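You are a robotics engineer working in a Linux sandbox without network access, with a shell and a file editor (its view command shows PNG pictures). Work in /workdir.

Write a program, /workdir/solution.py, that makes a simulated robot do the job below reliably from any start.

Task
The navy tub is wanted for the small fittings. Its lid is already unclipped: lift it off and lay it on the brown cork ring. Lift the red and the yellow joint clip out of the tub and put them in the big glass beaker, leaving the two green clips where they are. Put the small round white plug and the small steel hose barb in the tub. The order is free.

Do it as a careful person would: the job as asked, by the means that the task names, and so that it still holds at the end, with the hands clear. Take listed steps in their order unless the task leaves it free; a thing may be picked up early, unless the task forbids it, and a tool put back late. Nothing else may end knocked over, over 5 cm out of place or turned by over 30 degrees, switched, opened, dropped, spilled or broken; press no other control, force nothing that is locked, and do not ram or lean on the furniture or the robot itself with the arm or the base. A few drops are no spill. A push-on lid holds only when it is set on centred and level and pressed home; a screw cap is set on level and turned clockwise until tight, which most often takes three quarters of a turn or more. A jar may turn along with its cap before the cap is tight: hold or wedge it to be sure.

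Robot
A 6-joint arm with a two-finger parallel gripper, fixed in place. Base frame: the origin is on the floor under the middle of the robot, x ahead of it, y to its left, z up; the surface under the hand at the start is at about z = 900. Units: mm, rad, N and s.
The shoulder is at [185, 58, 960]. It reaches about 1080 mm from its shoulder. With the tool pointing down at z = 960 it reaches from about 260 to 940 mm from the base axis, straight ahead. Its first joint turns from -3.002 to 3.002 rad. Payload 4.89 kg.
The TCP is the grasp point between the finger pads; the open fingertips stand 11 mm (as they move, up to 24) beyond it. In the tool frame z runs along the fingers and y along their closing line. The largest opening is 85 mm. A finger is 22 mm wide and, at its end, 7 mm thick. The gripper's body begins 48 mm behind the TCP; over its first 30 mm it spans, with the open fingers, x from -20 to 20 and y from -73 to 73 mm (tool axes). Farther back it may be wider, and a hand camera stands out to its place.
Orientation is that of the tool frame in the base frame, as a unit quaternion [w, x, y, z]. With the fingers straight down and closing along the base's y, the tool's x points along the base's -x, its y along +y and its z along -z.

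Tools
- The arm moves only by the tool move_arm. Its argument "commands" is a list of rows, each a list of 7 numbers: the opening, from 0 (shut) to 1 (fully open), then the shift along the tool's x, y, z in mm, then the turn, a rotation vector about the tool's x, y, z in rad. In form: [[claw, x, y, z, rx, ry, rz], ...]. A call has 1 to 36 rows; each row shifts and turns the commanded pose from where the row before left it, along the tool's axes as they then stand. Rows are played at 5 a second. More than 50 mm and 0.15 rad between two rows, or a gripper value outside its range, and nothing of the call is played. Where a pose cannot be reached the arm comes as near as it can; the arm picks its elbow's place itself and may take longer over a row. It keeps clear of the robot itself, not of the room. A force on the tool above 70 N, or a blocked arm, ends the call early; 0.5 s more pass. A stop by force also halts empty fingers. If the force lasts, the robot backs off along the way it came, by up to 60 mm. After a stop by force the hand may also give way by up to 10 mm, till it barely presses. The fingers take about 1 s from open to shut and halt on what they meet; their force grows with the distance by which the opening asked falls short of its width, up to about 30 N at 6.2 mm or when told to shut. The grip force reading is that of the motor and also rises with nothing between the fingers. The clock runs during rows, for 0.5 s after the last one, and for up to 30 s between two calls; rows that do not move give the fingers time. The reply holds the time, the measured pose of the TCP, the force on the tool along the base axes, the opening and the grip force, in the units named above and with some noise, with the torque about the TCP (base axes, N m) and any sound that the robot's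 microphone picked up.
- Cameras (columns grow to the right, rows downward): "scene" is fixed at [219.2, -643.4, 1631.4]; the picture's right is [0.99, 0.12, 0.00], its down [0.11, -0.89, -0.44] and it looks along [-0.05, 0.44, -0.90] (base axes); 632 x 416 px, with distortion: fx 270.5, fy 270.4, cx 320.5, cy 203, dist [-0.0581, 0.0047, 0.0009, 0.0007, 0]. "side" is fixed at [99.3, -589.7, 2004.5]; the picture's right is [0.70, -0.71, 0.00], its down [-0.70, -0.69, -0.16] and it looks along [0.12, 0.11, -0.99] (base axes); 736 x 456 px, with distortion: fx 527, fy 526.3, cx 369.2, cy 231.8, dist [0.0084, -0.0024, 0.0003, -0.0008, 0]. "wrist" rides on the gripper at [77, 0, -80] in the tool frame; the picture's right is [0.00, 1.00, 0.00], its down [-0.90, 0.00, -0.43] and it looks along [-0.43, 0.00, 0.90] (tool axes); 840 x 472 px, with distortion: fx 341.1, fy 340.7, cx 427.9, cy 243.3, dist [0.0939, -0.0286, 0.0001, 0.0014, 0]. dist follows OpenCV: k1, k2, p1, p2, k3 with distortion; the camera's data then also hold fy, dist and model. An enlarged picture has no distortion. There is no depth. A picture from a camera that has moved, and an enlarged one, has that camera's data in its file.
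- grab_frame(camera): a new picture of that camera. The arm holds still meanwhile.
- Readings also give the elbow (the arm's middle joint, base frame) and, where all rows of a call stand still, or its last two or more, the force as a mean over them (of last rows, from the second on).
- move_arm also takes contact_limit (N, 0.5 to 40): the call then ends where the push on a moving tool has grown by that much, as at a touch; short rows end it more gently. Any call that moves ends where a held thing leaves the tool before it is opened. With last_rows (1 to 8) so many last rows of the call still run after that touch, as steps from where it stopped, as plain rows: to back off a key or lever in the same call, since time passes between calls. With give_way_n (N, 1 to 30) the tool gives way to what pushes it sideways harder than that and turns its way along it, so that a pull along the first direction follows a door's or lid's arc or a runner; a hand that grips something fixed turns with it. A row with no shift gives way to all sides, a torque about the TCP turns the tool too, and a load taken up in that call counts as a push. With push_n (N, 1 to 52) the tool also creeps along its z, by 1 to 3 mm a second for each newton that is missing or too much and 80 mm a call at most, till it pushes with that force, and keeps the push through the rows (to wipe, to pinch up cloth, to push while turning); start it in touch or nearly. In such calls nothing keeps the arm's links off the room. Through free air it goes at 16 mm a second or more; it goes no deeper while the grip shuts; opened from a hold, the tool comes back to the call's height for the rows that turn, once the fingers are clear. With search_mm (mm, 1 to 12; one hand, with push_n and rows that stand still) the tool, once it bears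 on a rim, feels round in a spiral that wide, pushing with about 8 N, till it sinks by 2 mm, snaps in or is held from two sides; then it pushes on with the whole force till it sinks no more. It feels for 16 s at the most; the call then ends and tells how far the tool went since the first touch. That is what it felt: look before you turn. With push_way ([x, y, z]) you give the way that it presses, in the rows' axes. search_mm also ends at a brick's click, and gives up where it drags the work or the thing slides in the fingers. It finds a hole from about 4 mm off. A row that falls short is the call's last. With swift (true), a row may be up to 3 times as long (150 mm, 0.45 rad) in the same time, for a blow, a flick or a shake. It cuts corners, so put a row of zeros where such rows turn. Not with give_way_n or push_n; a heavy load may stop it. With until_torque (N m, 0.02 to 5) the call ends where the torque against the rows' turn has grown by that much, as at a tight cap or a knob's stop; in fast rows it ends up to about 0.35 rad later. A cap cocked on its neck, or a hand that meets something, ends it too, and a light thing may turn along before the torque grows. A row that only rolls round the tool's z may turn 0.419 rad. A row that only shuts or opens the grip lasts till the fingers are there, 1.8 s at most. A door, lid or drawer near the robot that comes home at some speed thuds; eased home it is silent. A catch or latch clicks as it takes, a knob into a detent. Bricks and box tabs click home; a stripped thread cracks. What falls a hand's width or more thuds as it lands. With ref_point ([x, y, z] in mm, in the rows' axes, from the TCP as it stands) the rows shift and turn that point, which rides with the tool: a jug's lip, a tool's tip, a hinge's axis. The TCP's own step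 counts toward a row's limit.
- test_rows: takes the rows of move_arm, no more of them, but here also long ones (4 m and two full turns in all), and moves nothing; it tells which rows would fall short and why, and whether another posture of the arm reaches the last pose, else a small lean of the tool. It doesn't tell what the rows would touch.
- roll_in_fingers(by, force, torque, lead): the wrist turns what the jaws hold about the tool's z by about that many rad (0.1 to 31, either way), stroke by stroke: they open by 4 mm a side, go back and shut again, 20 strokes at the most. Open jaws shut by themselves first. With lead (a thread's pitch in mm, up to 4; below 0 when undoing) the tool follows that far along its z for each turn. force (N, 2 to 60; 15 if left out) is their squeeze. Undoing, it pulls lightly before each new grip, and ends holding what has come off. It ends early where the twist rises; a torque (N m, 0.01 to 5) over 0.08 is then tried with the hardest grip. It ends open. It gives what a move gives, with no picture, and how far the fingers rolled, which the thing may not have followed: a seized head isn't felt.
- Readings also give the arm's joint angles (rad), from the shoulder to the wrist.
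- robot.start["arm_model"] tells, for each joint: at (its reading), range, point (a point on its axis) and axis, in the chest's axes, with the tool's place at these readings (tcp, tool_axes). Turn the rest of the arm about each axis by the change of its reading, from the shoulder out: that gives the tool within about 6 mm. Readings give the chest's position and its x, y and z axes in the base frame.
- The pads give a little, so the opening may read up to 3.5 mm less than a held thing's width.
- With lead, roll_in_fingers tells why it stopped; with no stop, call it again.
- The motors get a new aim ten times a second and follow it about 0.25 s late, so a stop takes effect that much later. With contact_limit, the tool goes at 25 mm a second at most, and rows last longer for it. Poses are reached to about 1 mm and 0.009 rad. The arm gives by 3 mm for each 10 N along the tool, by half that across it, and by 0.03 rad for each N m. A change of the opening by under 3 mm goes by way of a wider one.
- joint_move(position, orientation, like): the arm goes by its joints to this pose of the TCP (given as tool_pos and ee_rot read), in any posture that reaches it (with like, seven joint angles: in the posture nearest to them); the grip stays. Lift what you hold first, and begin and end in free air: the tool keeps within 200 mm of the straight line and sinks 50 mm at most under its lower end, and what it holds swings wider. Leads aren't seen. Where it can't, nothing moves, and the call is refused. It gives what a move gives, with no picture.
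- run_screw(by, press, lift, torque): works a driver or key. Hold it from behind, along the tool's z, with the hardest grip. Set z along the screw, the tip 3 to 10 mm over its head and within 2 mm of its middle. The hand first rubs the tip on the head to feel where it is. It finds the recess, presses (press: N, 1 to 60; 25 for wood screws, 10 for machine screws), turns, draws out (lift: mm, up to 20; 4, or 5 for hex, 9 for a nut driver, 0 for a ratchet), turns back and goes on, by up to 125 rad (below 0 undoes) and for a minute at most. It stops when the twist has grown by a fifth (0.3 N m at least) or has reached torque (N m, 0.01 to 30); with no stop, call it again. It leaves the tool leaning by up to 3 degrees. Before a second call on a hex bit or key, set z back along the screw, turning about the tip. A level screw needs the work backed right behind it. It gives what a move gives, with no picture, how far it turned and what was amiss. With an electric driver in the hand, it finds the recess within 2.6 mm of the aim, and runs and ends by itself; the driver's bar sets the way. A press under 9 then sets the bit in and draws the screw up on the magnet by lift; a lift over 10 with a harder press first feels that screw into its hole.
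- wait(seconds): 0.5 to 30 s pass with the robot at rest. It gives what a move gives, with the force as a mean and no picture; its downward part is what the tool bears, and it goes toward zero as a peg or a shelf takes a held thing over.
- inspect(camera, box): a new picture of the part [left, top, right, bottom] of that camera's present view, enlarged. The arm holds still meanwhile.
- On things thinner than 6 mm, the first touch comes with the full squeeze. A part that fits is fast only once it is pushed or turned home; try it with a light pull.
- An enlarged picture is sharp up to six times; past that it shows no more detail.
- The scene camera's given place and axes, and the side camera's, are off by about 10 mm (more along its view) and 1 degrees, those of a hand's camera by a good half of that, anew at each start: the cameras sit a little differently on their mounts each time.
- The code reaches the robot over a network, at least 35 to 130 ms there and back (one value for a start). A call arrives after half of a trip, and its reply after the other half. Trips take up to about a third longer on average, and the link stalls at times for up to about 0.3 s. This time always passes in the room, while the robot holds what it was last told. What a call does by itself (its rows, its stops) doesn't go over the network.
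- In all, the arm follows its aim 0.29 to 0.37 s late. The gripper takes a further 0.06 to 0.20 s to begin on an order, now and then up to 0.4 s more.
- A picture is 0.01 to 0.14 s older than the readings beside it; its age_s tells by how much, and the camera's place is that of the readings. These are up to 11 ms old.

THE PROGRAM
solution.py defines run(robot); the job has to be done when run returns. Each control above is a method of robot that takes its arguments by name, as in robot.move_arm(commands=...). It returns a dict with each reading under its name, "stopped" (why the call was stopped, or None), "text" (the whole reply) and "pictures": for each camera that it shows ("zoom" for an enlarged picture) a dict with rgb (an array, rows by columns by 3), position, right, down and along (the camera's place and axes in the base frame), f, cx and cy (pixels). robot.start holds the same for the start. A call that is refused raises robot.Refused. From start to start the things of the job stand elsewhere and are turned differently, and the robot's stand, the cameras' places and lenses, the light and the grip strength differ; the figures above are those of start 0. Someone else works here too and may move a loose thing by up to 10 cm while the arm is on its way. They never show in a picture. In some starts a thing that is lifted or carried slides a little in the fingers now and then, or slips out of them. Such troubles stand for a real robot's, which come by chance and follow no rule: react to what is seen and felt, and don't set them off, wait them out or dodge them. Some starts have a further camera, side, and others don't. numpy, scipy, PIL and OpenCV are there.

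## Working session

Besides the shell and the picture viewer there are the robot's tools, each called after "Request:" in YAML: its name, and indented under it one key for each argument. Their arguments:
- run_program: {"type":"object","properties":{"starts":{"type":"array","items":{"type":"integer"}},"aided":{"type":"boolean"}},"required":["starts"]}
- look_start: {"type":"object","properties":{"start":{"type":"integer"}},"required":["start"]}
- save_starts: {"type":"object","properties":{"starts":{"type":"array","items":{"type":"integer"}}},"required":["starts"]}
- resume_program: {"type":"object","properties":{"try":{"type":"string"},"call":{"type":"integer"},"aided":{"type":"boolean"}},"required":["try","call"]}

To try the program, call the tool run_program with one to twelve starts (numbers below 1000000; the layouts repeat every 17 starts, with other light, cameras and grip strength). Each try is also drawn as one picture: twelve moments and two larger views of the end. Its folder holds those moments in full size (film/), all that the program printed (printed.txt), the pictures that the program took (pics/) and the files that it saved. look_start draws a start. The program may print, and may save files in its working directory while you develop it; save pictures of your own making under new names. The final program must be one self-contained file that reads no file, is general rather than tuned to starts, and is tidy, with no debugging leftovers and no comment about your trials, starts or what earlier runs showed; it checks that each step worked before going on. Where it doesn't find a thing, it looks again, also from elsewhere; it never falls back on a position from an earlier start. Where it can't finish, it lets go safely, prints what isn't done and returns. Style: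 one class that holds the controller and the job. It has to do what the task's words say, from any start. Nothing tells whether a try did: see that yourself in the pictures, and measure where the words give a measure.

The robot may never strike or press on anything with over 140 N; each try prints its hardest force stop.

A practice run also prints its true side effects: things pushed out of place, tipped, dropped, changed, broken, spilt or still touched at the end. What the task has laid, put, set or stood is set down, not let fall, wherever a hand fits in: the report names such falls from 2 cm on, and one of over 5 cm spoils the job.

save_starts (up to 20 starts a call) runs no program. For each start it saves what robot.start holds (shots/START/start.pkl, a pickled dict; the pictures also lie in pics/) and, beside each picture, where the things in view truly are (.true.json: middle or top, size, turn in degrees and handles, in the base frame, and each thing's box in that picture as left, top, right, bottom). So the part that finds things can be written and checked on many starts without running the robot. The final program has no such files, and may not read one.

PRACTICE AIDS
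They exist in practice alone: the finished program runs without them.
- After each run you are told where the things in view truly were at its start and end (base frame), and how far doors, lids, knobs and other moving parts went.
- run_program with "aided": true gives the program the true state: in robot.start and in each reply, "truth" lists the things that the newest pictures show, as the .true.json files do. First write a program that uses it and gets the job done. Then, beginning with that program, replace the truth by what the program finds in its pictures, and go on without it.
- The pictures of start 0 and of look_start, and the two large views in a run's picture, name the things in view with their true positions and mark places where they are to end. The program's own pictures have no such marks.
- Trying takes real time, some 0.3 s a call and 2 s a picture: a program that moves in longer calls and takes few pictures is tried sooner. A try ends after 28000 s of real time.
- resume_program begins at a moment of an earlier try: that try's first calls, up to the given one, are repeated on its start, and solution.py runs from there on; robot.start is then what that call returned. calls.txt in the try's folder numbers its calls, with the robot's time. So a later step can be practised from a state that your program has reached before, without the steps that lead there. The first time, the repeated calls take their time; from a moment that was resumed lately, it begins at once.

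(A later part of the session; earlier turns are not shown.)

View /workdir/dev/m0.png

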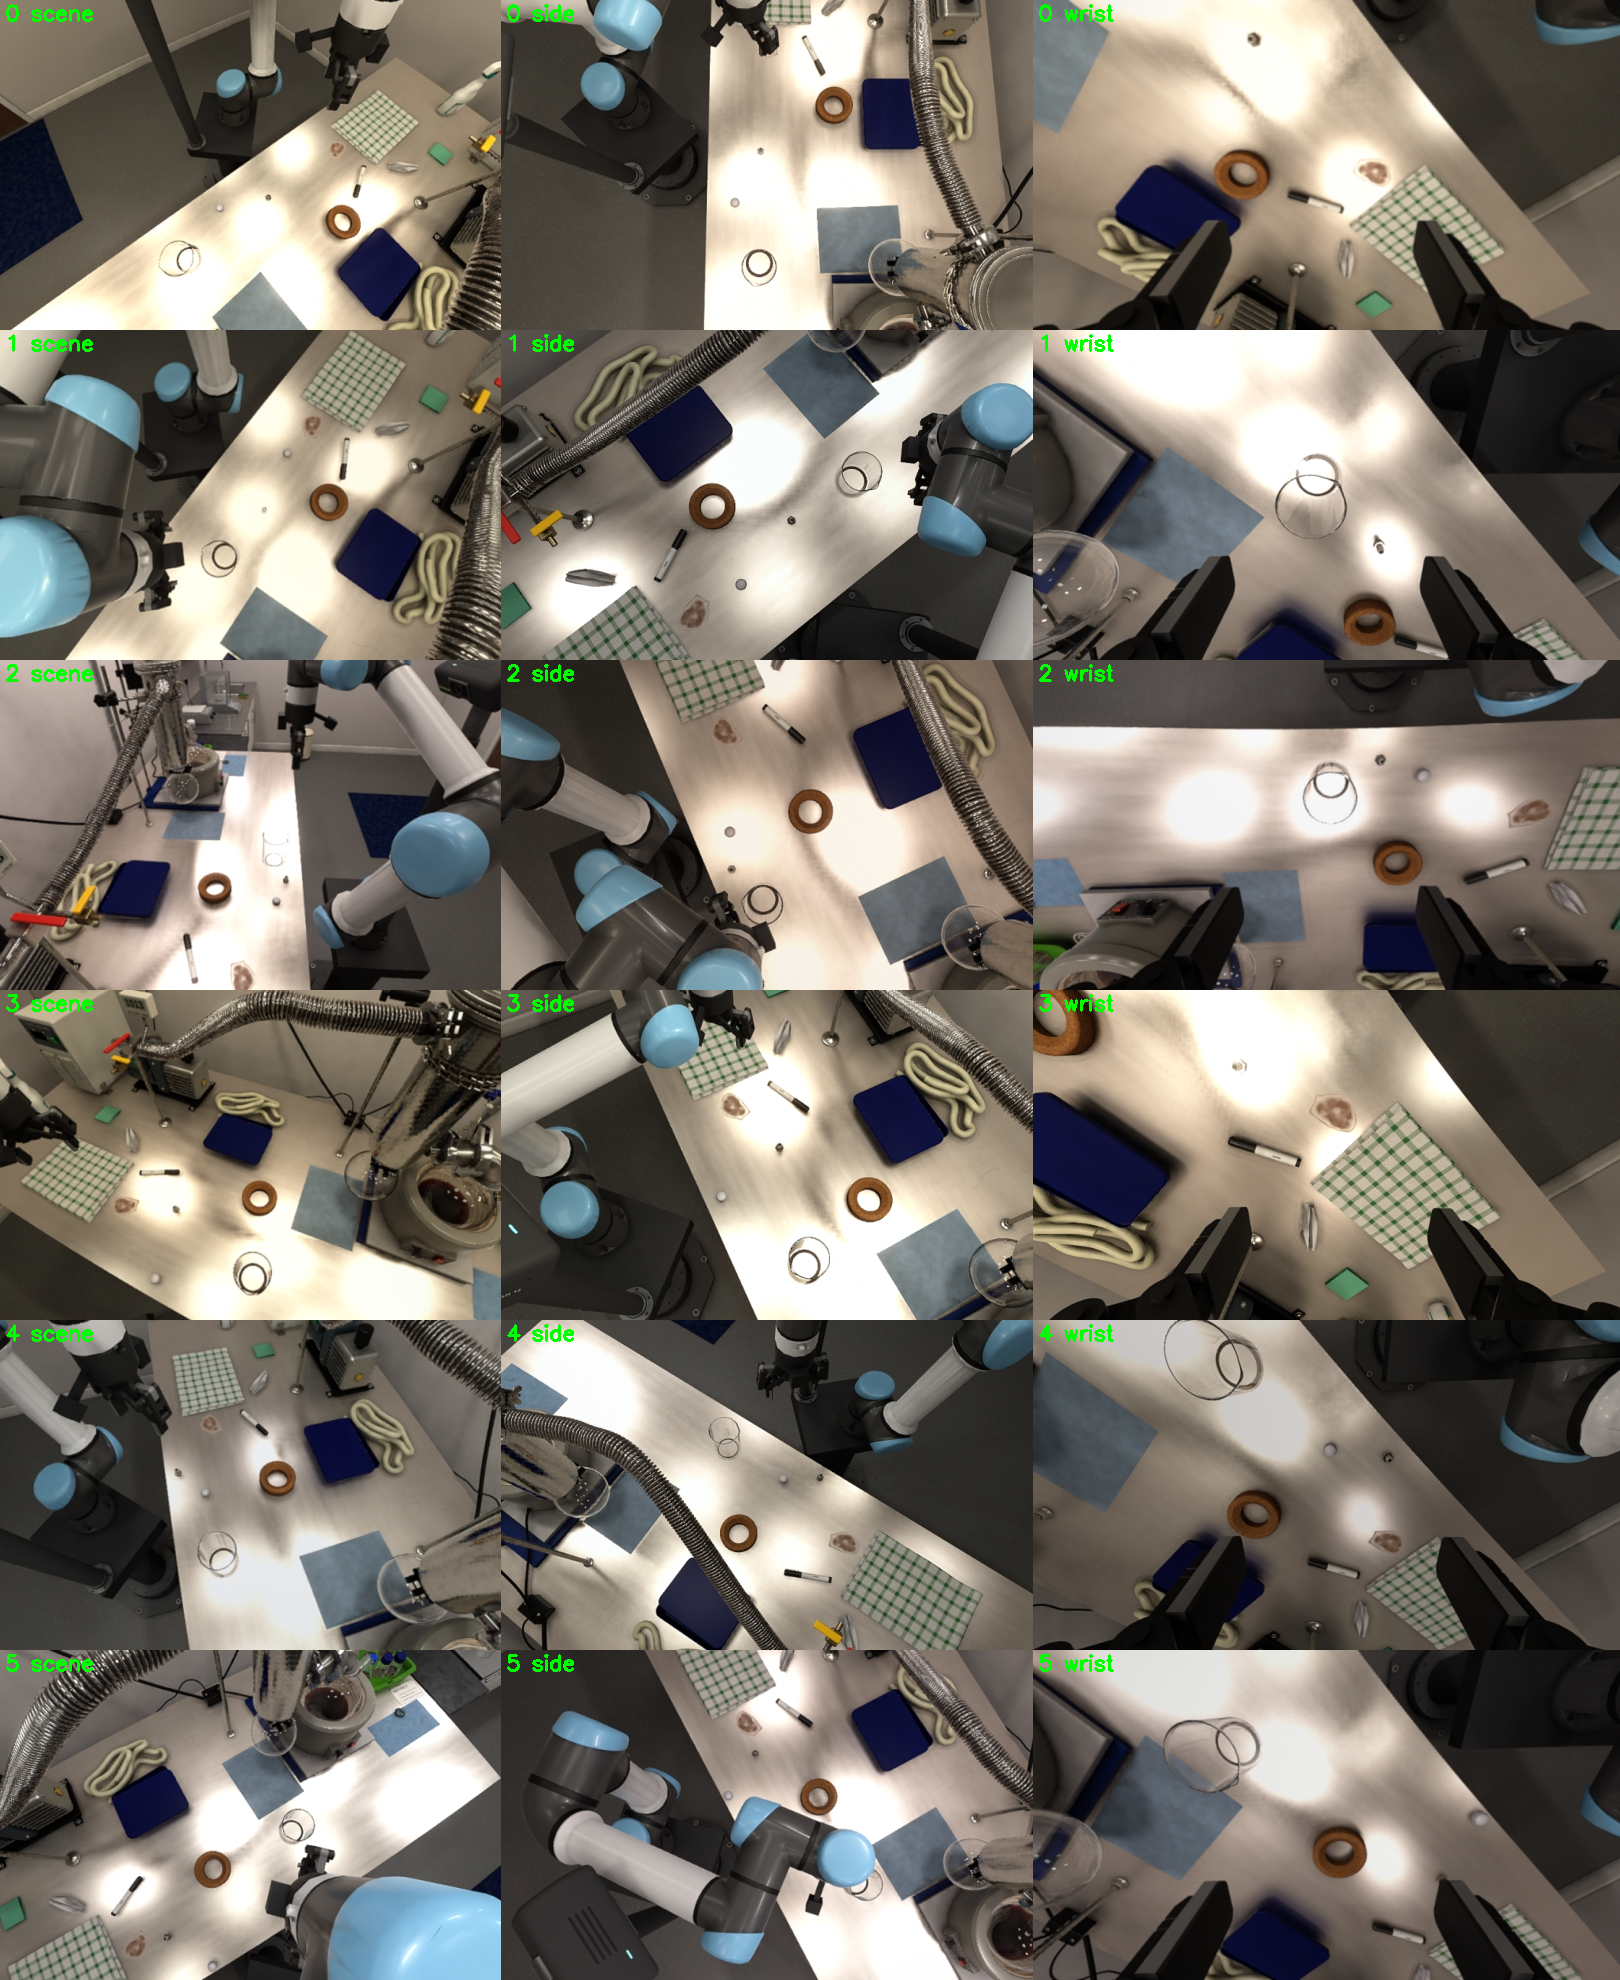

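View /workdir/dev/m6.png

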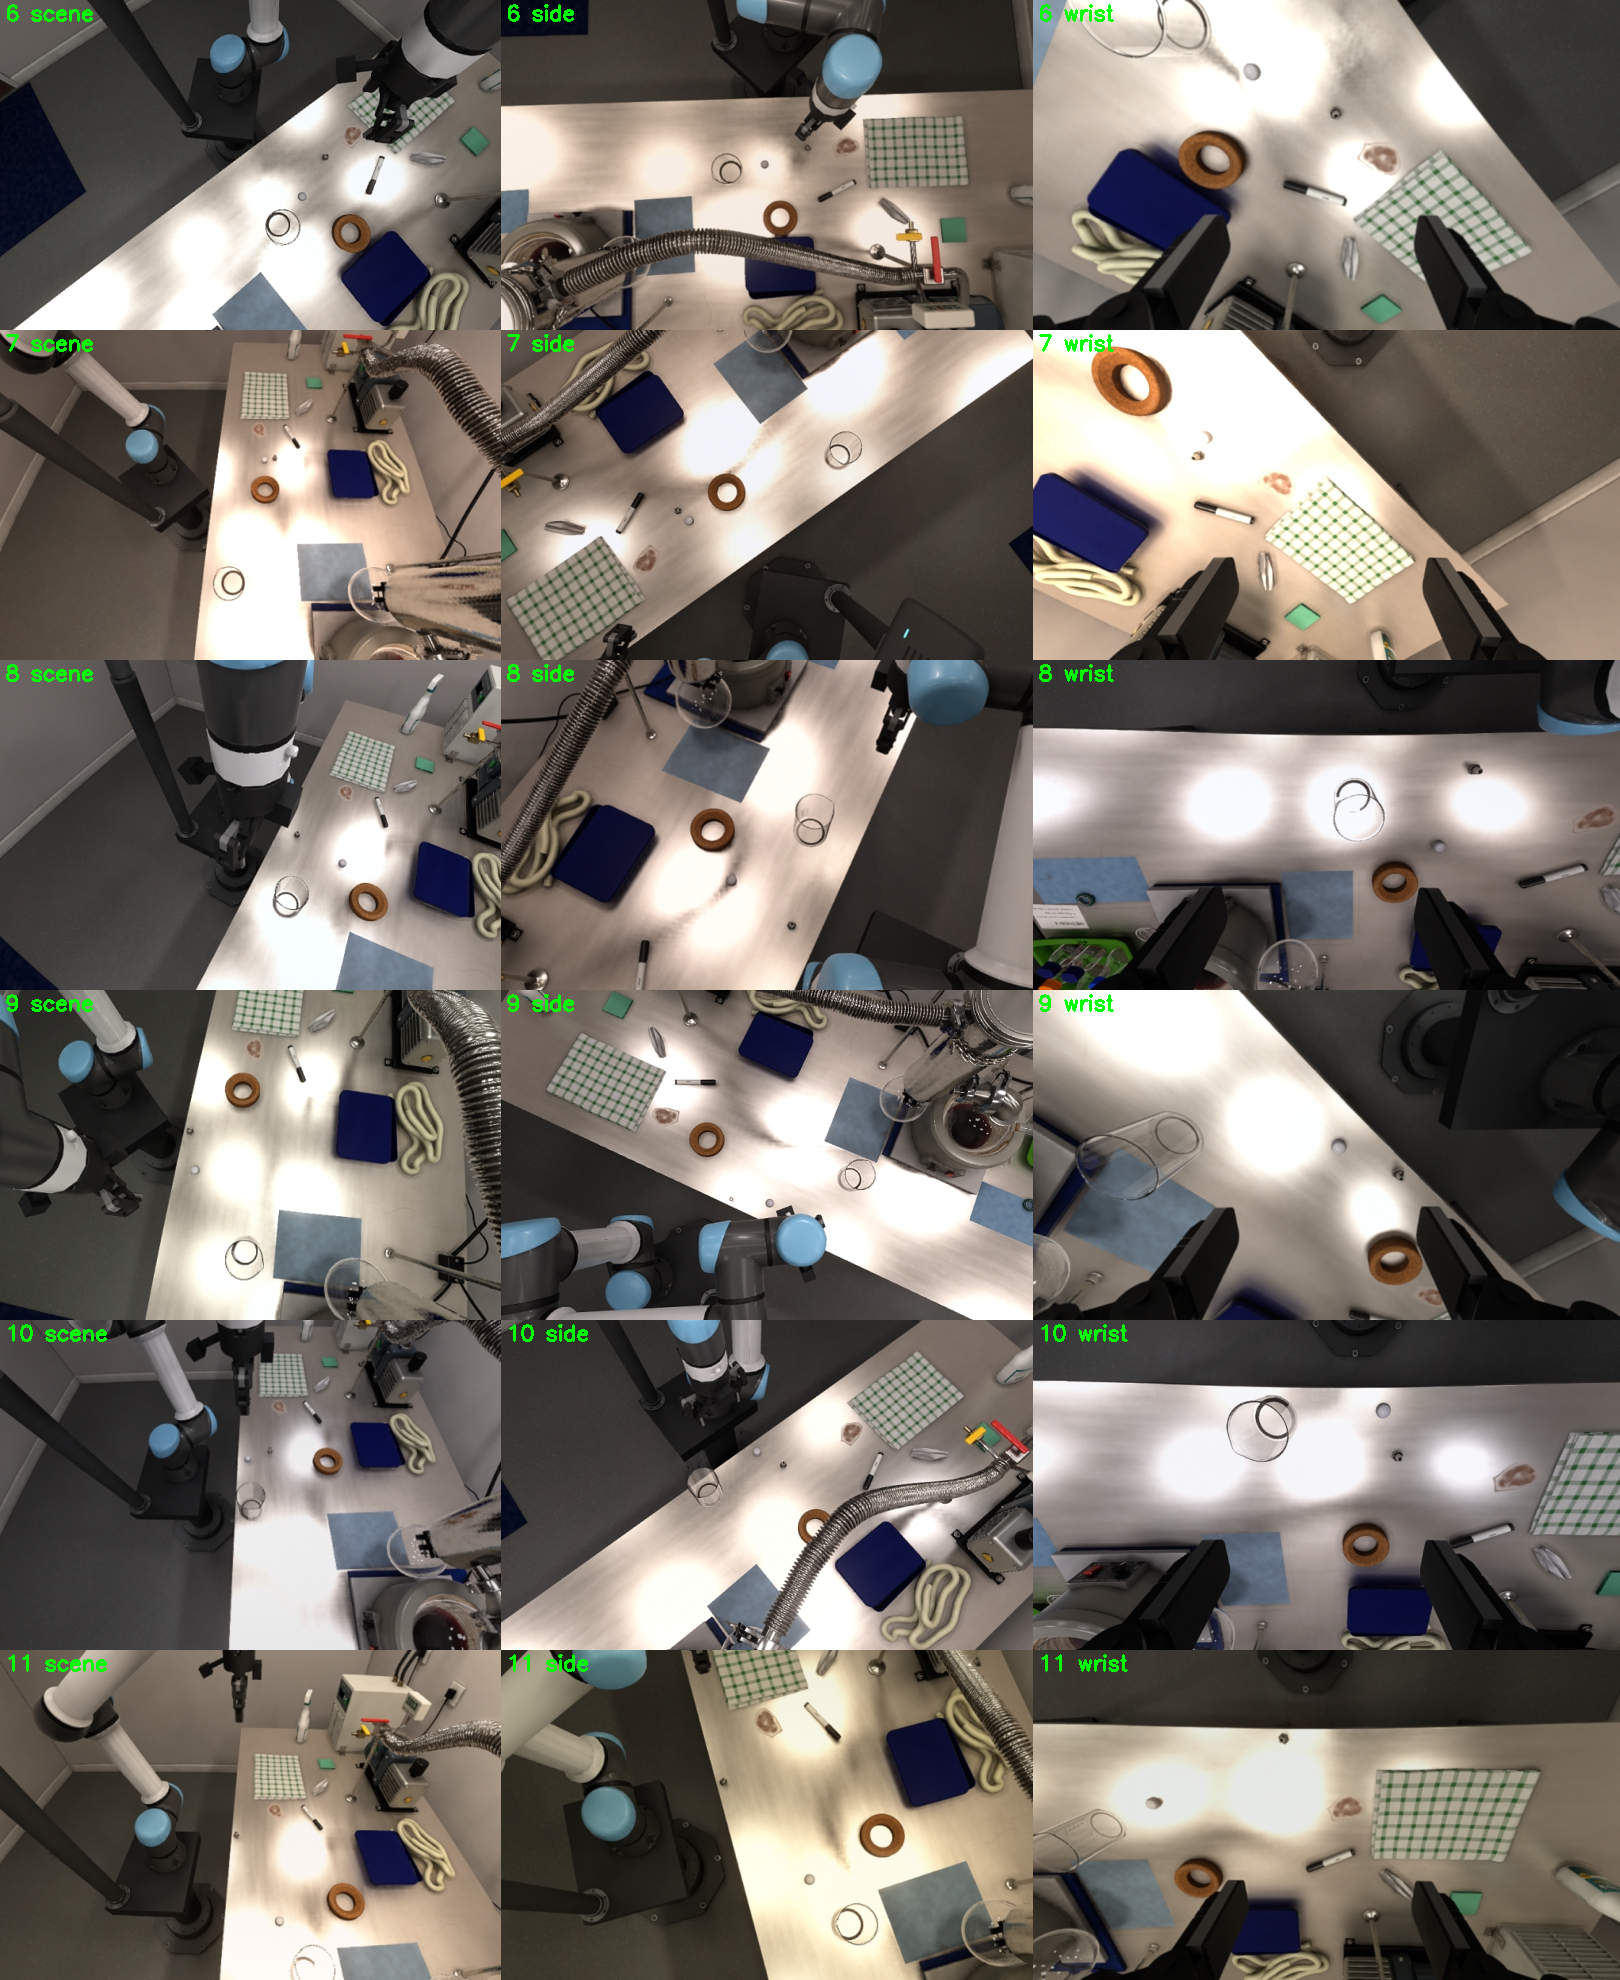

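```bash
cd /workdir; cat > dev/base.py <<'E'
import numpy as np, cv2, pickle, time, os
from scipy.spatial.transform import Rotation as Rot
def q2R(q): return Rot.from_quat([q[1],q[2],q[3],q[0]]).as_matrix()
def R2q(R):
    q=Rot.from_matrix(R).as_quat(); return [float(q[3]),float(q[0]),float(q[1]),float(q[2])]
def unit(v): v=np.asarray(v,float); return v/np.linalg.norm(v)
def frame(z,x):
    z=unit(z); x=np.asarray(x,float); x=unit(x-z*(x@z)); return np.column_stack([x,np.cross(z,x),z])
class B:
    def __init__(s,robot):
        s.r=robot; s.last=robot.start; s.claw=min(1,robot.start['grip_width']/85); s.n=0
        s.truth={}; s.upd(robot.start)
    def upd(s,o):
        s.last=o; s.p=np.array(o['tool_pos'],float); s.R=q2R(o['ee_rot'])
        for t in (o.get('truth') or []):
            if isinstance(t,dict): s.truth[t['name']]=t
        return o
    def rows(s,way,claw=None,step=45,ang=0.14):
        rows=[]; p,R=s.p,s.R; c=s.claw if claw is None else claw
        for w in way:
            P,Q=np.asarray(w[0],float),w[1]
            if len(w)>2: c=w[2]
            rv=Rot.from_matrix(R.T@Q).as_rotvec()
            n=max(1,int(np.ceil(max(np.linalg.norm(P-p)/step,np.linalg.norm(rv)/ang))))
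            d=(P-p)/n
            for i in range(n):
                rows.append([float(c)]+[float(v) for v in R.T@d]+[float(v) for v in rv/n])
                R=R@Rot.from_rotvec(rv/n).as_matrix()
            p=P
        s.claw=c
        return rows
    def go(s,P,Q=None,claw=None,step=45,ang=0.14,**k):
        return s.path([(P,s.R if Q is None else Q)],claw,step,ang,**k)
    def path(s,way,claw=None,step=45,ang=0.14,**k):
        rows=s.rows(way,claw,step,ang)
        for i in range(0,len(rows),36):
            o=s.upd(s.r.move_arm(commands=rows[i:i+36],**k))
            if o['stopped']: print('STOP',o['stopped']); break
        P,Q=way[-1][:2]
        print('t',o['clock'],'go',np.round(P,1),'err',np.round(s.p-P,1),'ang',np.round(Rot.from_matrix(Q.T@s.R).as_rotvec(),3),'F',o['ft_force'],'T',o['ft_torque'],'w',o['grip_width'],'gf',o['gripper_force'],'q',o['joint angles'])
        return o
    def grip(s,c,n=1):
        s.claw=c; o=s.upd(s.r.move_arm(commands=[[c,0,0,0,0,0,0]]*n)); print('grip',c,o['grip_width'],o['gripper_force'],o['ft_force'],o['ft_torque'],o['tool_pos']); return o
    def pic(s,cam='wrist'):
        o=s.upd(s.r.grab_frame(camera=cam)); return o['pictures'][cam]
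    def proj(s,c,X):
        d=np.atleast_2d(X)-c['position']; v=np.stack([d@c['right'],d@c['down'],d@c['along']],1)
        x,y=v[:,0]/v[:,2],v[:,1]/v[:,2]; k=c.get('dist',np.zeros(5)); r=x*x+y*y; g=1+k[0]*r+k[1]*r*r
        return np.stack([c['cx']+c['f']*(x*g+2*k[2]*x*y+k[3]*(r+2*x*x)),c['cy']+c.get('fy',c['f'])*(y*g+k[2]*(r+2*y*y)+2*k[3]*x*y)],1)
    def zoom(s,cam,X,half,c=None):
        c=c or s.pic(cam); u,v=s.proj(c,X)[0]; H,W=c['rgb'].shape[:2]; hv=half*H/W
        box=[int(max(0,u-half)),int(max(0,v-hv)),int(min(W,u+half)),int(min(H,v+hv))]
        o=s.upd(s.r.inspect(camera=cam,box=box)); return o['pictures']['zoom']
E
cat > dev/e1.py <<'E'
def run(robot):
    b=B(robot); print(os.getcwd(), os.listdir('.')); print(robot.start.get('truth')); print([a for a in dir(robot) if a[0]!='_'])
    L=b.truth['navy tub lid']; c=np.array(L['centre']); a=np.radians(L['yaw']); u=np.array([np.cos(a),np.sin(a),0]); n=np.array([-u[1],u[0],0])
    if n@c<0: n=-n
    up=np.array([0,0,1.]); u=np.cross(up,n)
    edge=c-n*78
    R=frame(-up,-n)
    o=b.go(edge-n*120+up*200,R); print(o['text']); print(o.keys(), o['pictures'].keys())
    b.pic(); 
    z=unit(n*np.cos(.6)-up*np.sin(.6))
    R=frame(z,u)
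    print(robot.test_rows(commands=b.rows([(edge-n*100+up*170,R)])))
    R2=frame(z,-u)
    print(robot.test_rows(commands=b.rows([(edge-n*100+up*170,R2)])))
    b.go(edge-n*100+up*170,R); b.pic(); b.pic('scene'); b.pic('side')
    b.zoom('side',b.p-z*60,90); b.zoom('scene',b.p-z*60,70)
    b.grip(0.25)
    b.zoom('side',b.p-z*60,90); b.zoom('scene',b.p-z*60,70)
    b.go(edge-n*50+up*70,R); b.pic(); b.zoom('wrist',edge,200)
    b.pic('scene'); b.pic('side')
E
cat dev/base.py dev/e1.py > solution.py
```

```text
(no output)
```

Request:
run_program:
  starts: [2]
  aided: true

```text
start 2: the program crashed; ended at 3 s after 2 calls; force stops 0; side effects: none; picture: runs/002_start2/film.png
truly, at the start (base frame, mm): navy tub lid middle [809.0, -15.0, 943.0], turned -90.0 degrees; cork ring middle [564.0, -49.0, 915.0], turned 28.0 degrees; big beaker middle [369.0, -202.0, 960.0], turned -33.0 degrees; white blanking plug middle [360.0, -17.0, 910.0], turned 51.0 degrees; navy clip tub middle [830.0, -13.0, 920.0], turned -87.0 degrees; steel hose barb middle [328.0, -104.0, 913.0], turned -112.0 degrees; hose flange clamp wing nut middle [695.0, -384.0, 1460.0], turned to -0.0 degrees (shut 0.0, open 180.0)
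truly, at the end (base frame, mm): navy tub lid middle [809.0, -15.0, 943.0], turned -90.0 degrees; cork ring middle [564.0, -49.0, 915.0], turned 28.0 degrees; big beaker middle [369.0, -202.0, 960.0], turned -33.0 degrees; white blanking plug middle [360.0, -17.0, 910.0], turned 51.0 degrees; navy clip tub middle [830.0, -13.0, 920.0], turned -87.0 degrees; steel hose barb middle [328.0, -104.0, 913.0], turned -112.0 degrees; marker pen middle [590.0, 180.0, 909.0], turned -65.0 degrees; yellow vent valve middle [705.0, 253.0, 1259.0], turned to 0.0 degrees (shut 0.0, open 90.0); red vacuum valve middle [756.0, 300.0, 1268.0], turned to 0.0 degrees (shut 0.0, open 90.0); glass-fibre rope middle [982.0, 23.0, 920.0]; used paper wipe middle [663.0, 360.0, 911.0], its own corners [[690.0, 409.0, 900.0], [707.0, 393.0, 914.0], [634.0, 316.0, 927.0], [617.0, 328.0, 900.0]], 34% lying open; black joint clamp middle [730.0, -440.0, 1133.0], turned to 0.0 degrees (shut 0.0, open 100.0); blue shop towel middle [713.0, -378.0, 900.0], its own corners [[590.0, -290.0, 901.0], [596.0, -475.0, 900.0], [836.0, -466.0, 900.0], [830.0, -282.0, 900.0]], 100% lying open
truly, parts that move: hose flange clamp wing nut turns from 0 (shut) to 180 (open) degrees: -0 at the start, -0 to -0 on the way, -0 at the end; yellow vent valve turns from 0 (shut) to 90 (open) degrees: 0 at the start, 0 to 0 on the way, 0 at the end; red vacuum valve turns from 0 (shut) to 90 (open) degrees: 0 at the start, 0 to 0 on the way, 0 at the end; black joint clamp turns from 0 (shut) to 100 (open) degrees: 0 at the start, 0 to 0 on the way, 0 at the end
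 6.0], 'yaw': -90.0, 'tilt': 0, 'foot_top_z': [940.0, 946.0]}, {'name': 'cork ring', 'centre': [564.0, -49.0, 915.0], 'size': [112.0, 112.0, 30.0], 'yaw': 28.0, 'tilt': 0, 'foot_top_z': [900.0, 930.0]}, {'name': 'big beaker', 'centre': [369.0, -202.0, 960.0], 'size': [94.0, 89.0, 120.0], 'yaw': -33.0, 'tilt': 0, 'foot_top_z': [900.0, 1020.0]}, {'name': 'white blanking plug', 'centre': [360.0, -17.0, 910.0], 'size': [27.0, 27.0, 20.0], 'yaw': 51.0, 'tilt': 0, 'foot_top_z': [900.0, 920.0]}, {'name': 'navy clip tub', 'centre': [830.0, -13.0, 920.0], 'size': [207.0, 152.0, 40.0], 'yaw': -87.0, 'tilt': 0, 'foot_top_z': [900.0, 940.0]}, {'name': 'steel hose barb', 'centre': [328.0, -104.0, 913.0], 'size': [21.0, 18.0, 26.0], 'yaw': -112.0, 'tilt': 0, 'foot_top_z': [900.0, 926.0]}, {'name': 'hose flange clamp wing nut', 'centre': [695.0, -384.0, 1460.0], 'handles': [[691.0, -386.0, 1454.0]], 'moves': 'turns', 'axis': [-0.46, -0.22, -0.86], 'pivot': [707.0, -378.0, 1484.0], 'now': -0.0, 'shut_open': [0.0, 180.0]}]
['Refused', 'start']
t 2.5 go [ 611.  -15. 1143.] err [ 2.6  2.6 -0.6] ang [0.002 0.004 0.   ] F [0.3, 0.5, -0.3] T [0.04, 0.04, -0.03] w 85.4 gf 0.0 q [-0.265, 0.108, 0.0, 1.457, 1.562, 1.574, -0.265]
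clock: 2.5
tool_pos: [613.6, -12.4, 1142.4]
ee_rot: [-0.002, 0.0, 1.0, -0.001]
ft_force: [0.3, 0.5, -0.3]
ft_torque: [0.04, 0.04, -0.03]
grip_width: 85.4
gripper_force: 0.0
joint angles: [-0.265, 0.108, 0.0, 1.457, 1.562, 1.574, -0.265]
elbow: [105.9, -2.9, 1382.3]
joints allow a turn about the tool's z of: [3.316, -2.793]
chest position: [0.1, -0.0, 960.0]
chest axes: [[1.0, 0.0001, 0.0], [-0.0001, 1.0, 0.0], [0.0, 0.0, 1.0]]
dict_keys(['stopped', 'text', 'clock', 'tool_pos', 'ee_rot', 'ft_force', 'ft_torque', 'grip_width', 'gripper_force', 'joint angles', 'elbow', "joints allow a turn about the tool's z of", 'chest position', 'chest axes', 'truth', 'pictures']) dict_keys([])
Traceback (most recent call last):
  File "solution.py", line 62, in run
    b.pic();
    ~~~~~^^
  File "solution.py", line 45, in pic
    o=s.upd(s.r.grab_frame(camera=cam)); return o['pictures'][cam]
  File "solution.py", line 14, in upd
    s.last=o; s.p=np.array(o['tool_pos'],float); s.R=q2R(o['ee_rot'])
                           ~^^^^^^^^^^^^
KeyError: 'tool_pos'
```

```bash
cd /workdir; python3 - <<'E'
s=open('dev/base.py').read()
s=s.replace("        s.last=o; s.p=np.array(o['tool_pos'],float); s.R=q2R(o['ee_rot'])\n","        if 'tool_pos' in o: s.last=o; s.p=np.array(o['tool_pos'],float); s.R=q2R(o['ee_rot'])\n")
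open('dev/base.py','w').write(s)
s=open('dev/e1.py').read()
s=s.replace("print(os.getcwd(), os.listdir('.')); print(robot.start.get('truth')); print([a for a in dir(robot) if a[0]!='_'])","print(os.getcwd(), os.listdir('.'))").replace("; print(o['text']); print(o.keys(), o['pictures'].keys())","; b.grip(1,2); b.grip(1,2); o=robot.grab_frame(camera='wrist'); print(o['text'],o.keys())")
s=s.replace("print(robot.test_rows(commands=b.rows([(edge-n*100+up*170,R)])))","print(robot.test_rows(commands=b.rows([(edge-n*100+up*170,R)]))['text'])").replace("print(robot.test_rows(commands=b.rows([(edge-n*100+up*170,R2)])))","o=(robot.test_rows(commands=b.rows([(edge-n*100+up*170,R2)]))); print(o['text'],o.keys())")
open('dev/e1.py','w').write(s)
E
cat dev/base.py dev/e1.py > solution.py; ls -R runs
```

```text
runs:
002_start2

runs/002_start2:
calls.txt
film
film.png
pics
printed.txt
solution.py

runs/002_start2/film:
00_0s.png
01_0s.png
02_0s.png
03_0s.png
04_0s.png
05_0s.png
06_3s.png
07_3s.png
08_3s.png
09_3s.png
10_3s.png
11_3s.png

runs/002_start2/pics:
000_scene.json
000_scene.png
000_side.json
000_side.png
000_wrist.json
000_wrist.png
002_wrist.json
002_wrist.png
```

Request:
run_program:
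  starts: [2]
  aided: true

```text
start 2: the program ran to its end; ended at 14 s after 26 calls; force stops 0; side effects: none; picture: runs/003_start2/film.png
truly, at the start (base frame, mm): navy tub lid middle [809.0, -15.0, 943.0], turned -90.0 degrees; cork ring middle [564.0, -49.0, 915.0], turned 28.0 degrees; big beaker middle [369.0, -202.0, 960.0], turned -33.0 degrees; white blanking plug middle [360.0, -17.0, 910.0], turned 51.0 degrees; navy clip tub middle [830.0, -13.0, 920.0], turned -87.0 degrees; steel hose barb middle [328.0, -104.0, 913.0], turned -112.0 degrees; hose flange clamp wing nut middle [695.0, -384.0, 1460.0], turned to -0.0 degrees (shut 0.0, open 180.0)
truly, at the end (base frame, mm): navy tub lid middle [809.0, -15.0, 943.0], turned -90.0 degrees; cork ring middle [564.0, -49.0, 915.0], turned 28.0 degrees; big beaker middle [369.0, -202.0, 960.0], turned -33.0 degrees; white blanking plug middle [360.0, -17.0, 910.0], turned 51.0 degrees; navy clip tub middle [830.0, -13.0, 920.0], turned -87.0 degrees; steel hose barb middle [328.0, -104.0, 913.0], turned -112.0 degrees; marker pen middle [590.0, 180.0, 909.0], turned -65.0 degrees; glass-fibre rope middle [982.0, 23.0, 920.0]; yellow vent valve middle [705.0, 253.0, 1259.0], turned to 0.0 degrees (shut 0.0, open 90.0); blue shop towel middle [713.0, -378.0, 900.0], its own corners [[590.0, -290.0, 901.0], [596.0, -475.0, 900.0], [836.0, -466.0, 900.0], [830.0, -282.0, 900.0]], 100% lying open; used paper wipe middle [663.0, 360.0, 911.0], its own corners [[690.0, 409.0, 900.0], [707.0, 393.0, 914.0], [634.0, 316.0, 927.0], [617.0, 328.0, 900.0]], 34% lying open; red vacuum valve middle [756.0, 300.0, 1268.0], turned to 0.0 degrees (shut 0.0, open 90.0); receiving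 flask middle [767.0, -443.0, 1059.0], turned -90.0 degrees; black joint clamp middle [730.0, -440.0, 1133.0], turned to 0.0 degrees (shut 0.0, open 100.0)
truly, parts that move: hose flange clamp wing nut turns from 0 (shut) to 180 (open) degrees: -0 at the start, -0 to -0 on the way, -0 at the end; yellow vent valve turns from 0 (shut) to 90 (open) degrees: 0 at the start, 0 to 0 on the way, 0 at the end; red vacuum valve turns from 0 (shut) to 90 (open) degrees: 0 at the start, 0 to 0 on the way, 0 at the end; black joint clamp turns from 0 (shut) to 100 (open) degrees: 0 at the start, 0 to 0 on the way, 0 at the end
/workdir/runs/003_start2 ['.link', 'solution.py', 'printed.txt', 'pics']
t 2.5 go [ 611.  -15. 1143.] err [ 2.3  2.5 -0.5] ang [0.002 0.004 0.   ] F [0.2, 0.5, -0.2] T [0.03, 0.04, -0.03] w 85.4 gf 0.0 q [-0.265, 0.108, 0.0, 1.457, 1.562, 1.574, -0.265]
grip 1 85.4 0.1 [-0.3, -0.2, -0.2] [0.0, -0.01, -0.01] [613.1, -12.8, 1142.3]
grip 1 85.4 0.0 [-0.9, 0.7, -0.2] [0.01, 0.0, 0.01] [613.1, -12.8, 1142.3]
taken dict_keys(['stopped', 'text', 'taken', 'truth', 'pictures'])
every row is in reach
every row is in reach dict_keys(['stopped', 'text', 'every row is in reach', 'truth', 'pictures'])
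t 8.6 go [ 631.  -15. 1113.] err [-2.5 -2.7  1.1] ang [ 0.002 -0.     0.003] F [-0.1, 0.4, 0.9] T [-0.03, -0.01, -0.02] w 85.4 gf 0.0 q [-0.421, -0.108, 0.0, 2.25, 3.067, 1.227, 1.326]
grip 0.25 21.3 0.0 [0.7, -0.7, 0.0] [0.01, -0.01, 0.03] [628.3, -17.5, 1113.7]
t 13.4 go [ 681.  -15. 1013.] err [-0.4 -0.6 -0.3] ang [-0.001 -0.     0.   ] F [-0.7, 0.7, 0.2] T [0.01, 0.02, 0.02] w 21.3 gf 0.1 q [-0.361, 0.225, 0.0, 2.241, 3.407, 1.274, 1.361]
```

```bash
cd /workdir; cat runs/003_start2/calls.txt | cut -c1-150; ls runs/003_start2/pics | grep png; cat > dev/tile.py <<'E'
import sys, cv2, numpy as np, os
# tile.py out cols width files...
out,cols,w=sys.argv[1],int(sys.argv[2]),int(sys.argv[3]); ims=[]
for f in sys.argv[4:]:
    im=cv2.imread(f); h=int(im.shape[0]*w/im.shape[1]); im=cv2.resize(im,(w,h),interpolation=cv2.INTER_AREA if w<im.shape[1] else cv2.INTER_CUBIC)
    cv2.putText(im,'/'.join(f.split('/')[-3::2]) if 'runs' in f else os.path.basename(f),(4,14),0,0.45,(0,255,0),1); ims.append(im)
rows=[]
for i in range(0,len(ims),cols):
    r=ims[i:i+cols]; H=max(a.shape[0] for a in r)
    r=[np.pad(a,((0,H-a.shape[0]),(0,0),(0,0))) for a in r]; r+= [np.zeros((H,w,3),np.uint8)]*(cols-len(r)); rows.append(np.hstack(r))
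cv2.imwrite(out,np.vstack(rows))
E
python3 dev/tile.py dev/t.png 2 760 runs/003_start2/pics/*zoom.png runs/003_start2/pics/02*_wrist.png
```

```text
1 2.5 s move_arm
2 3.6 s move_arm
3 4.7 s move_arm
4 4.8 s grab_frame
5 5.0 s grab_frame
6 5.1 s test_rows
7 5.3 s test_rows
8 8.6 s move_arm
9 8.7 s grab_frame
10 8.8 s grab_frame
11 9.0 s grab_frame
12 9.1 s grab_frame
13 9.3 s inspect
14 9.4 s grab_frame
15 9.6 s inspect
16 11.5 s move_arm
17 11.7 s grab_frame
18 11.8 s inspect
19 11.9 s grab_frame
20 12.1 s inspect
21 13.4 s move_arm
22 13.6 s grab_frame
23 13.7 s grab_frame
24 13.9 s inspect
25 14.0 s grab_frame
26 14.2 s grab_frame
000_scene.png
000_side.png
000_wrist.png
004_wrist.png
005_wrist.png
010_wrist.png
011_scene.png
012_side.png
013_side.png
014_zoom.png
015_scene.png
016_zoom.png
018_side.png
019_zoom.png
020_scene.png
021_zoom.png
023_wrist.png
024_wrist.png
025_zoom.png
026_scene.png
027_side.png
```

View /workdir/dev/t.png

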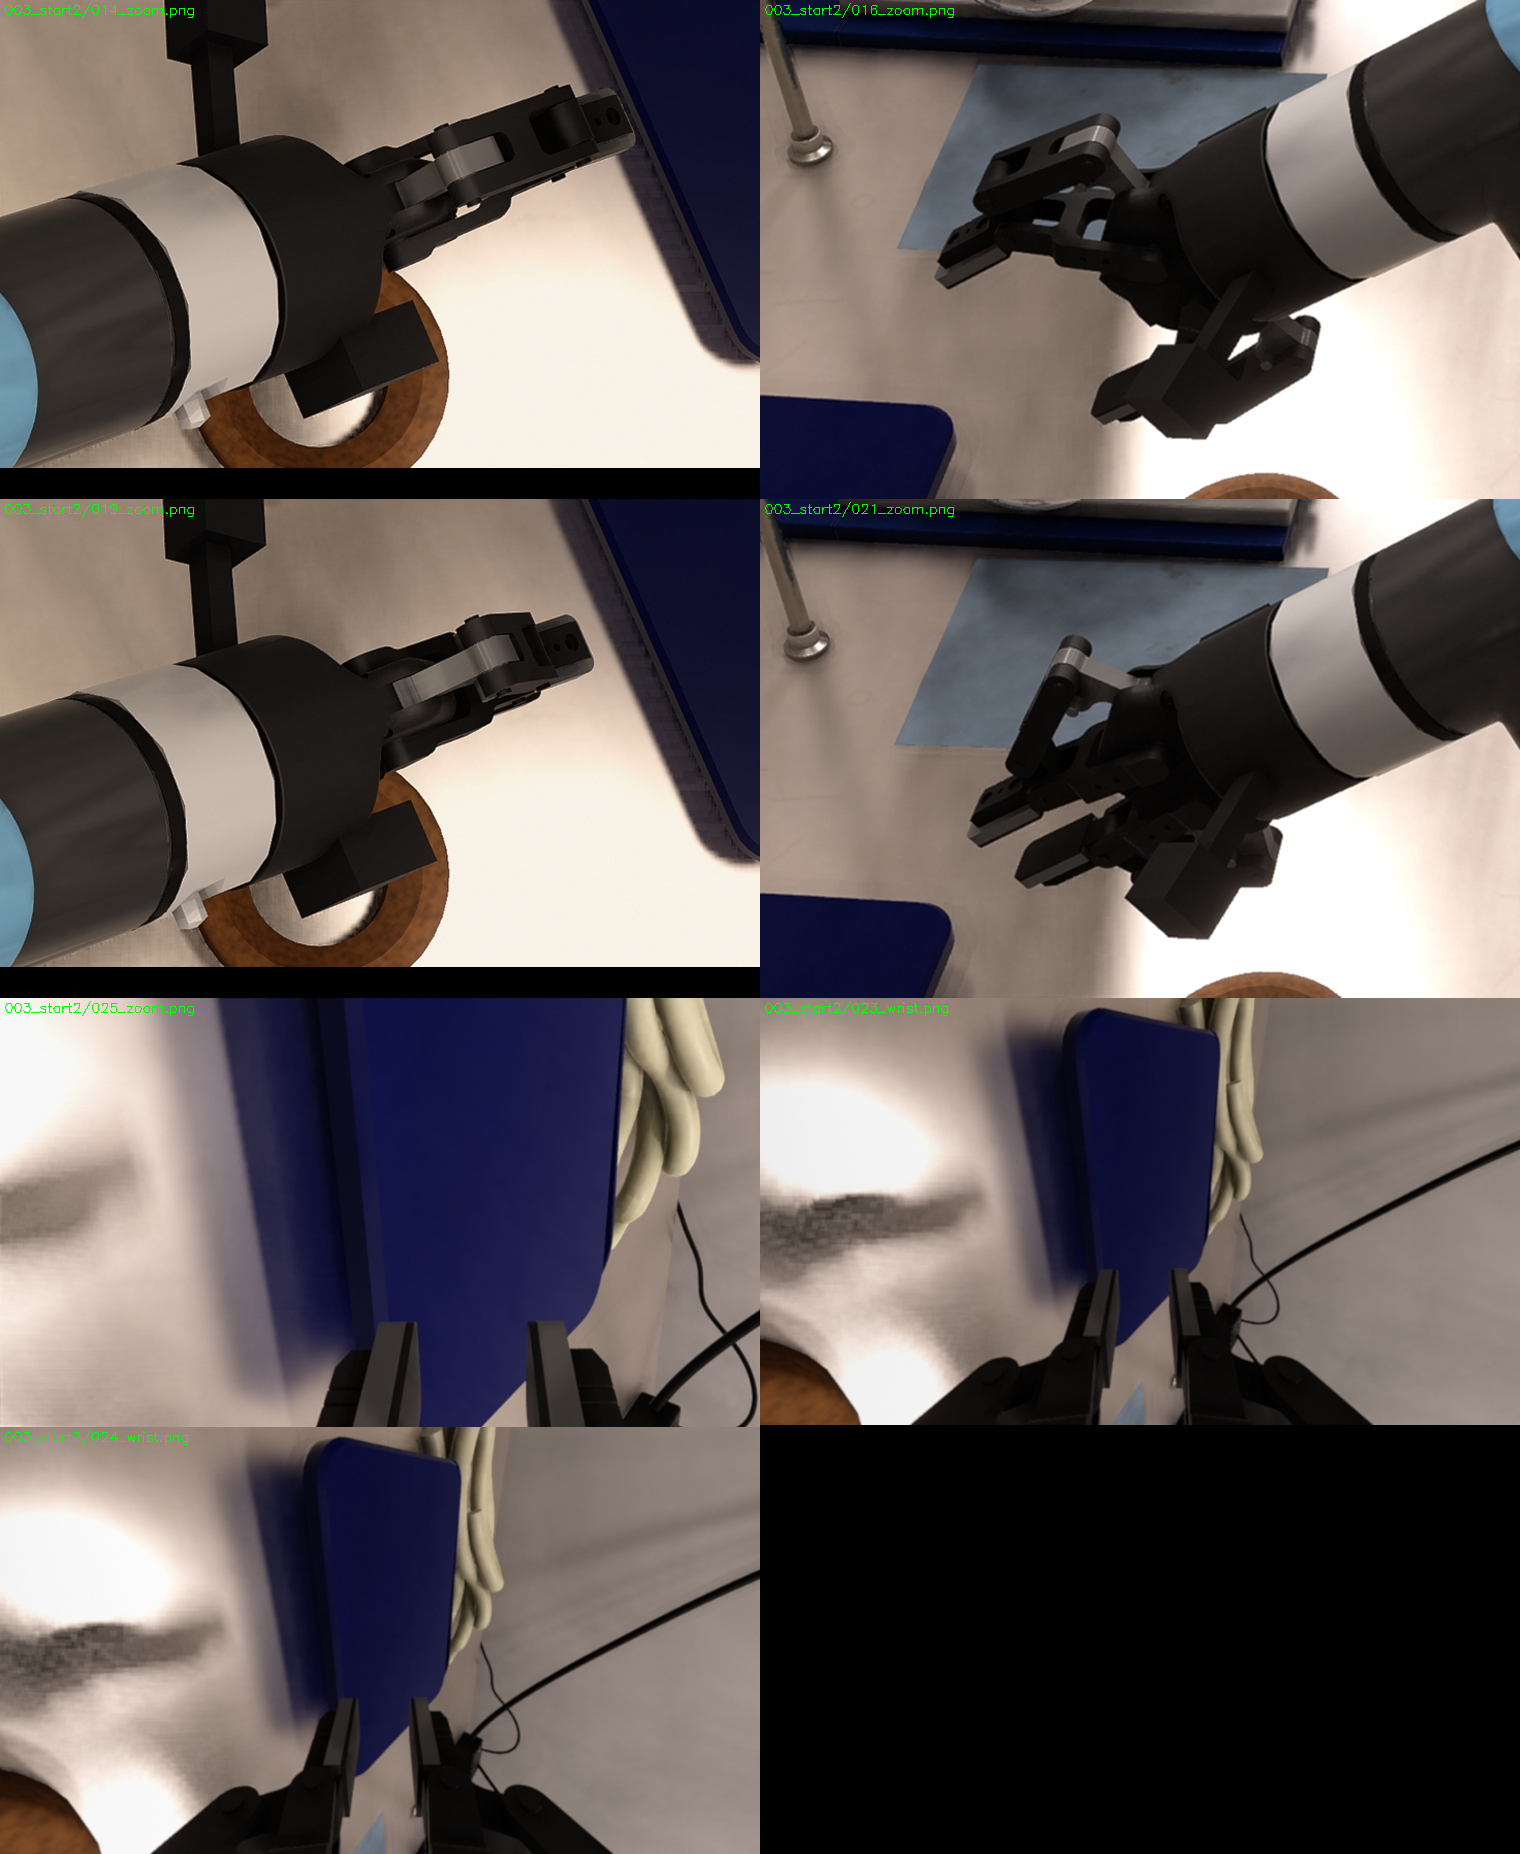

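```bash
cd /workdir
cat > dev/kin.py <<'E'
UP=np.array([0,0,1.])
def wrap(a): return (a+np.pi)%(2*np.pi)-np.pi
def ik(P,R,flip=False):
    W=P-R[:,2]*242-np.array([60,0,960.]); d=np.hypot(W[0],W[1])
    if d<140: return None
    q1=np.arctan2(W[1],W[0])-np.arcsin(134/d); r=np.array([np.cos(q1),np.sin(q1),0]); a=np.cross(UP,r); z=R[:,2]
    q5=np.arccos(np.clip(z@a,-1,1))*(-1 if flip else 1); dn=(z-a*(z@a))/np.sin(q5)
    phi=np.arctan2(-dn@r,-dn[2]); e=r*np.cos(phi)-UP*np.sin(phi)
    q6=np.arctan2(np.cross(-e,R[:,0])@z,-e@R[:,0])
    w1=W-100*e; x,h=w1@r,w1[2]; c=(x*x+h*h-425**2-392**2)/(2*425*392)
    if abs(c)>1: return None
    q3=np.arccos(c); q2=np.arctan2(x,h)-np.arctan2(392*np.sin(q3),425+392*c)
    q4=(q2+q3-phi+1.15)%(2*np.pi)-1.15
    return [float(v) for v in (wrap(q1),q2,0,q3,q4,q5,q6)]
def tip(w): return 11+np.sqrt(57.5**2-(w/2-5.7)**2)-44
E
python3 - <<'E'
s=open('/workdir/dev/base.py').read()
s=s.replace("s.truth={}; s.upd(robot.start)","s.truth={}; s.upd(robot.start); s.cp,s.cR=s.p,s.R")
s=s.replace("rows=[]; p,R=s.p,s.R;","rows=[]; p,R=s.cp,s.cR;")
s=s.replace("s.R if Q is None","s.cR if Q is None")
s=s.replace("        P,Q=way[-1][:2]\n","        P,Q=way[-1][:2]\n        s.cp,s.cR=(s.p,s.R) if o['stopped'] else (np.array(P,float),Q)\n")
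s=s.replace("    def grip(s","""    def jm(s,P,R,flip):
        q=ik(P,R,flip); o=s.upd(s.r.joint_move(position=[float(v) for v in P],orientation=R2q(R),like=q)); print('jm',o['clock'],np.round(q,2),o['joint angles'],np.round(s.p-P,1),o['stopped']); s.cp,s.cR=np.array(P,float),R
    def wait(s,t=0.6):
        o=s.upd(s.r.wait(seconds=t)); print('wait F',o['ft_force'],o['ft_torque'],o['grip_width'],o['tool_pos']); return o
    def tr(s,*names):
        for n in names:
            t=s.truth.get(n); print('   ',n,t and {k:v for k,v in t.items() if k not in('name','box')})
    def grip(s""")
open('/workdir/dev/base.py','w').write(s)
E
cat > dev/e2.py <<'E'
def run(robot):
    b=B(robot); print(ik(b.p,b.R),robot.start['joint angles'])
    L=b.truth['navy tub lid']; c=np.array(L['centre']); a=np.radians(L['yaw']); u=np.array([np.cos(a),np.sin(a),0]); n=np.array([-u[1],u[0],0])
    if n@c<0: n=-n
    u=np.cross(UP,n)
    edge=c-n*78
    def RR(th,n=n): return frame(n*np.cos(th)-UP*np.sin(th),np.cross(UP,n))
    def at(X,th,w,d=16,n=n): R=RR(th,n); return X-R[:,2]*(tip(w)-d),R,w/85
    th=np.radians(22)
    P,R,_=at(edge-n*60+UP*220,th,24)
    b.grip(24/85); b.wait()
    b.jm(P,R,True); b.wait()
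    b.path([at(edge-n*40+UP*20,th,24)]); b.pic(); b.pic('scene')
    b.path([at(edge-n*25+UP*2,th,24),at(edge,th,24)],step=10,contact_limit=5); b.zoom('wrist',b.p,200); b.zoom('scene',b.p,70); b.tr('navy tub lid','navy clip tub')
    b.grip(15/85); b.zoom('wrist',b.p,200); b.tr('navy tub lid','navy clip tub')
    b.path([at(edge+UP*10,np.radians(15),11),at(edge+UP*20,np.radians(9),8)],step=5,ang=0.05); b.zoom('wrist',b.p,200); b.tr('navy tub lid','navy clip tub')
    b.grip(0); b.wait(); b.zoom('wrist',b.p,200); b.tr('navy tub lid','navy clip tub')
    b.path([at(edge+UP*60,np.radians(5),0)],step=10); b.wait(); b.pic(); b.tr('navy tub lid','navy clip tub')
    ring=np.array(b.truth['cork ring']['centre']); n2=unit(n+0.3*-u*0)
    E=ring*[1,1,0]+UP*933-n2*78
    th=np.radians(27)
    b.path([at(E+UP*170,np.radians(15),0,n=n2)],step=20); b.pic(); b.pic('scene'); b.pic('side'); b.tr('navy tub lid'); print(b.truth.keys())
    t=b.truth['navy clip tub']['centre']; b.zoom('side',t,80); b.zoom('scene',t,60)
    for k in b.truth:
        if 'clip' in k: b.tr(k)
E
cat dev/base.py dev/kin.py dev/e2.py > solution.py
```

```text
(no output)
```

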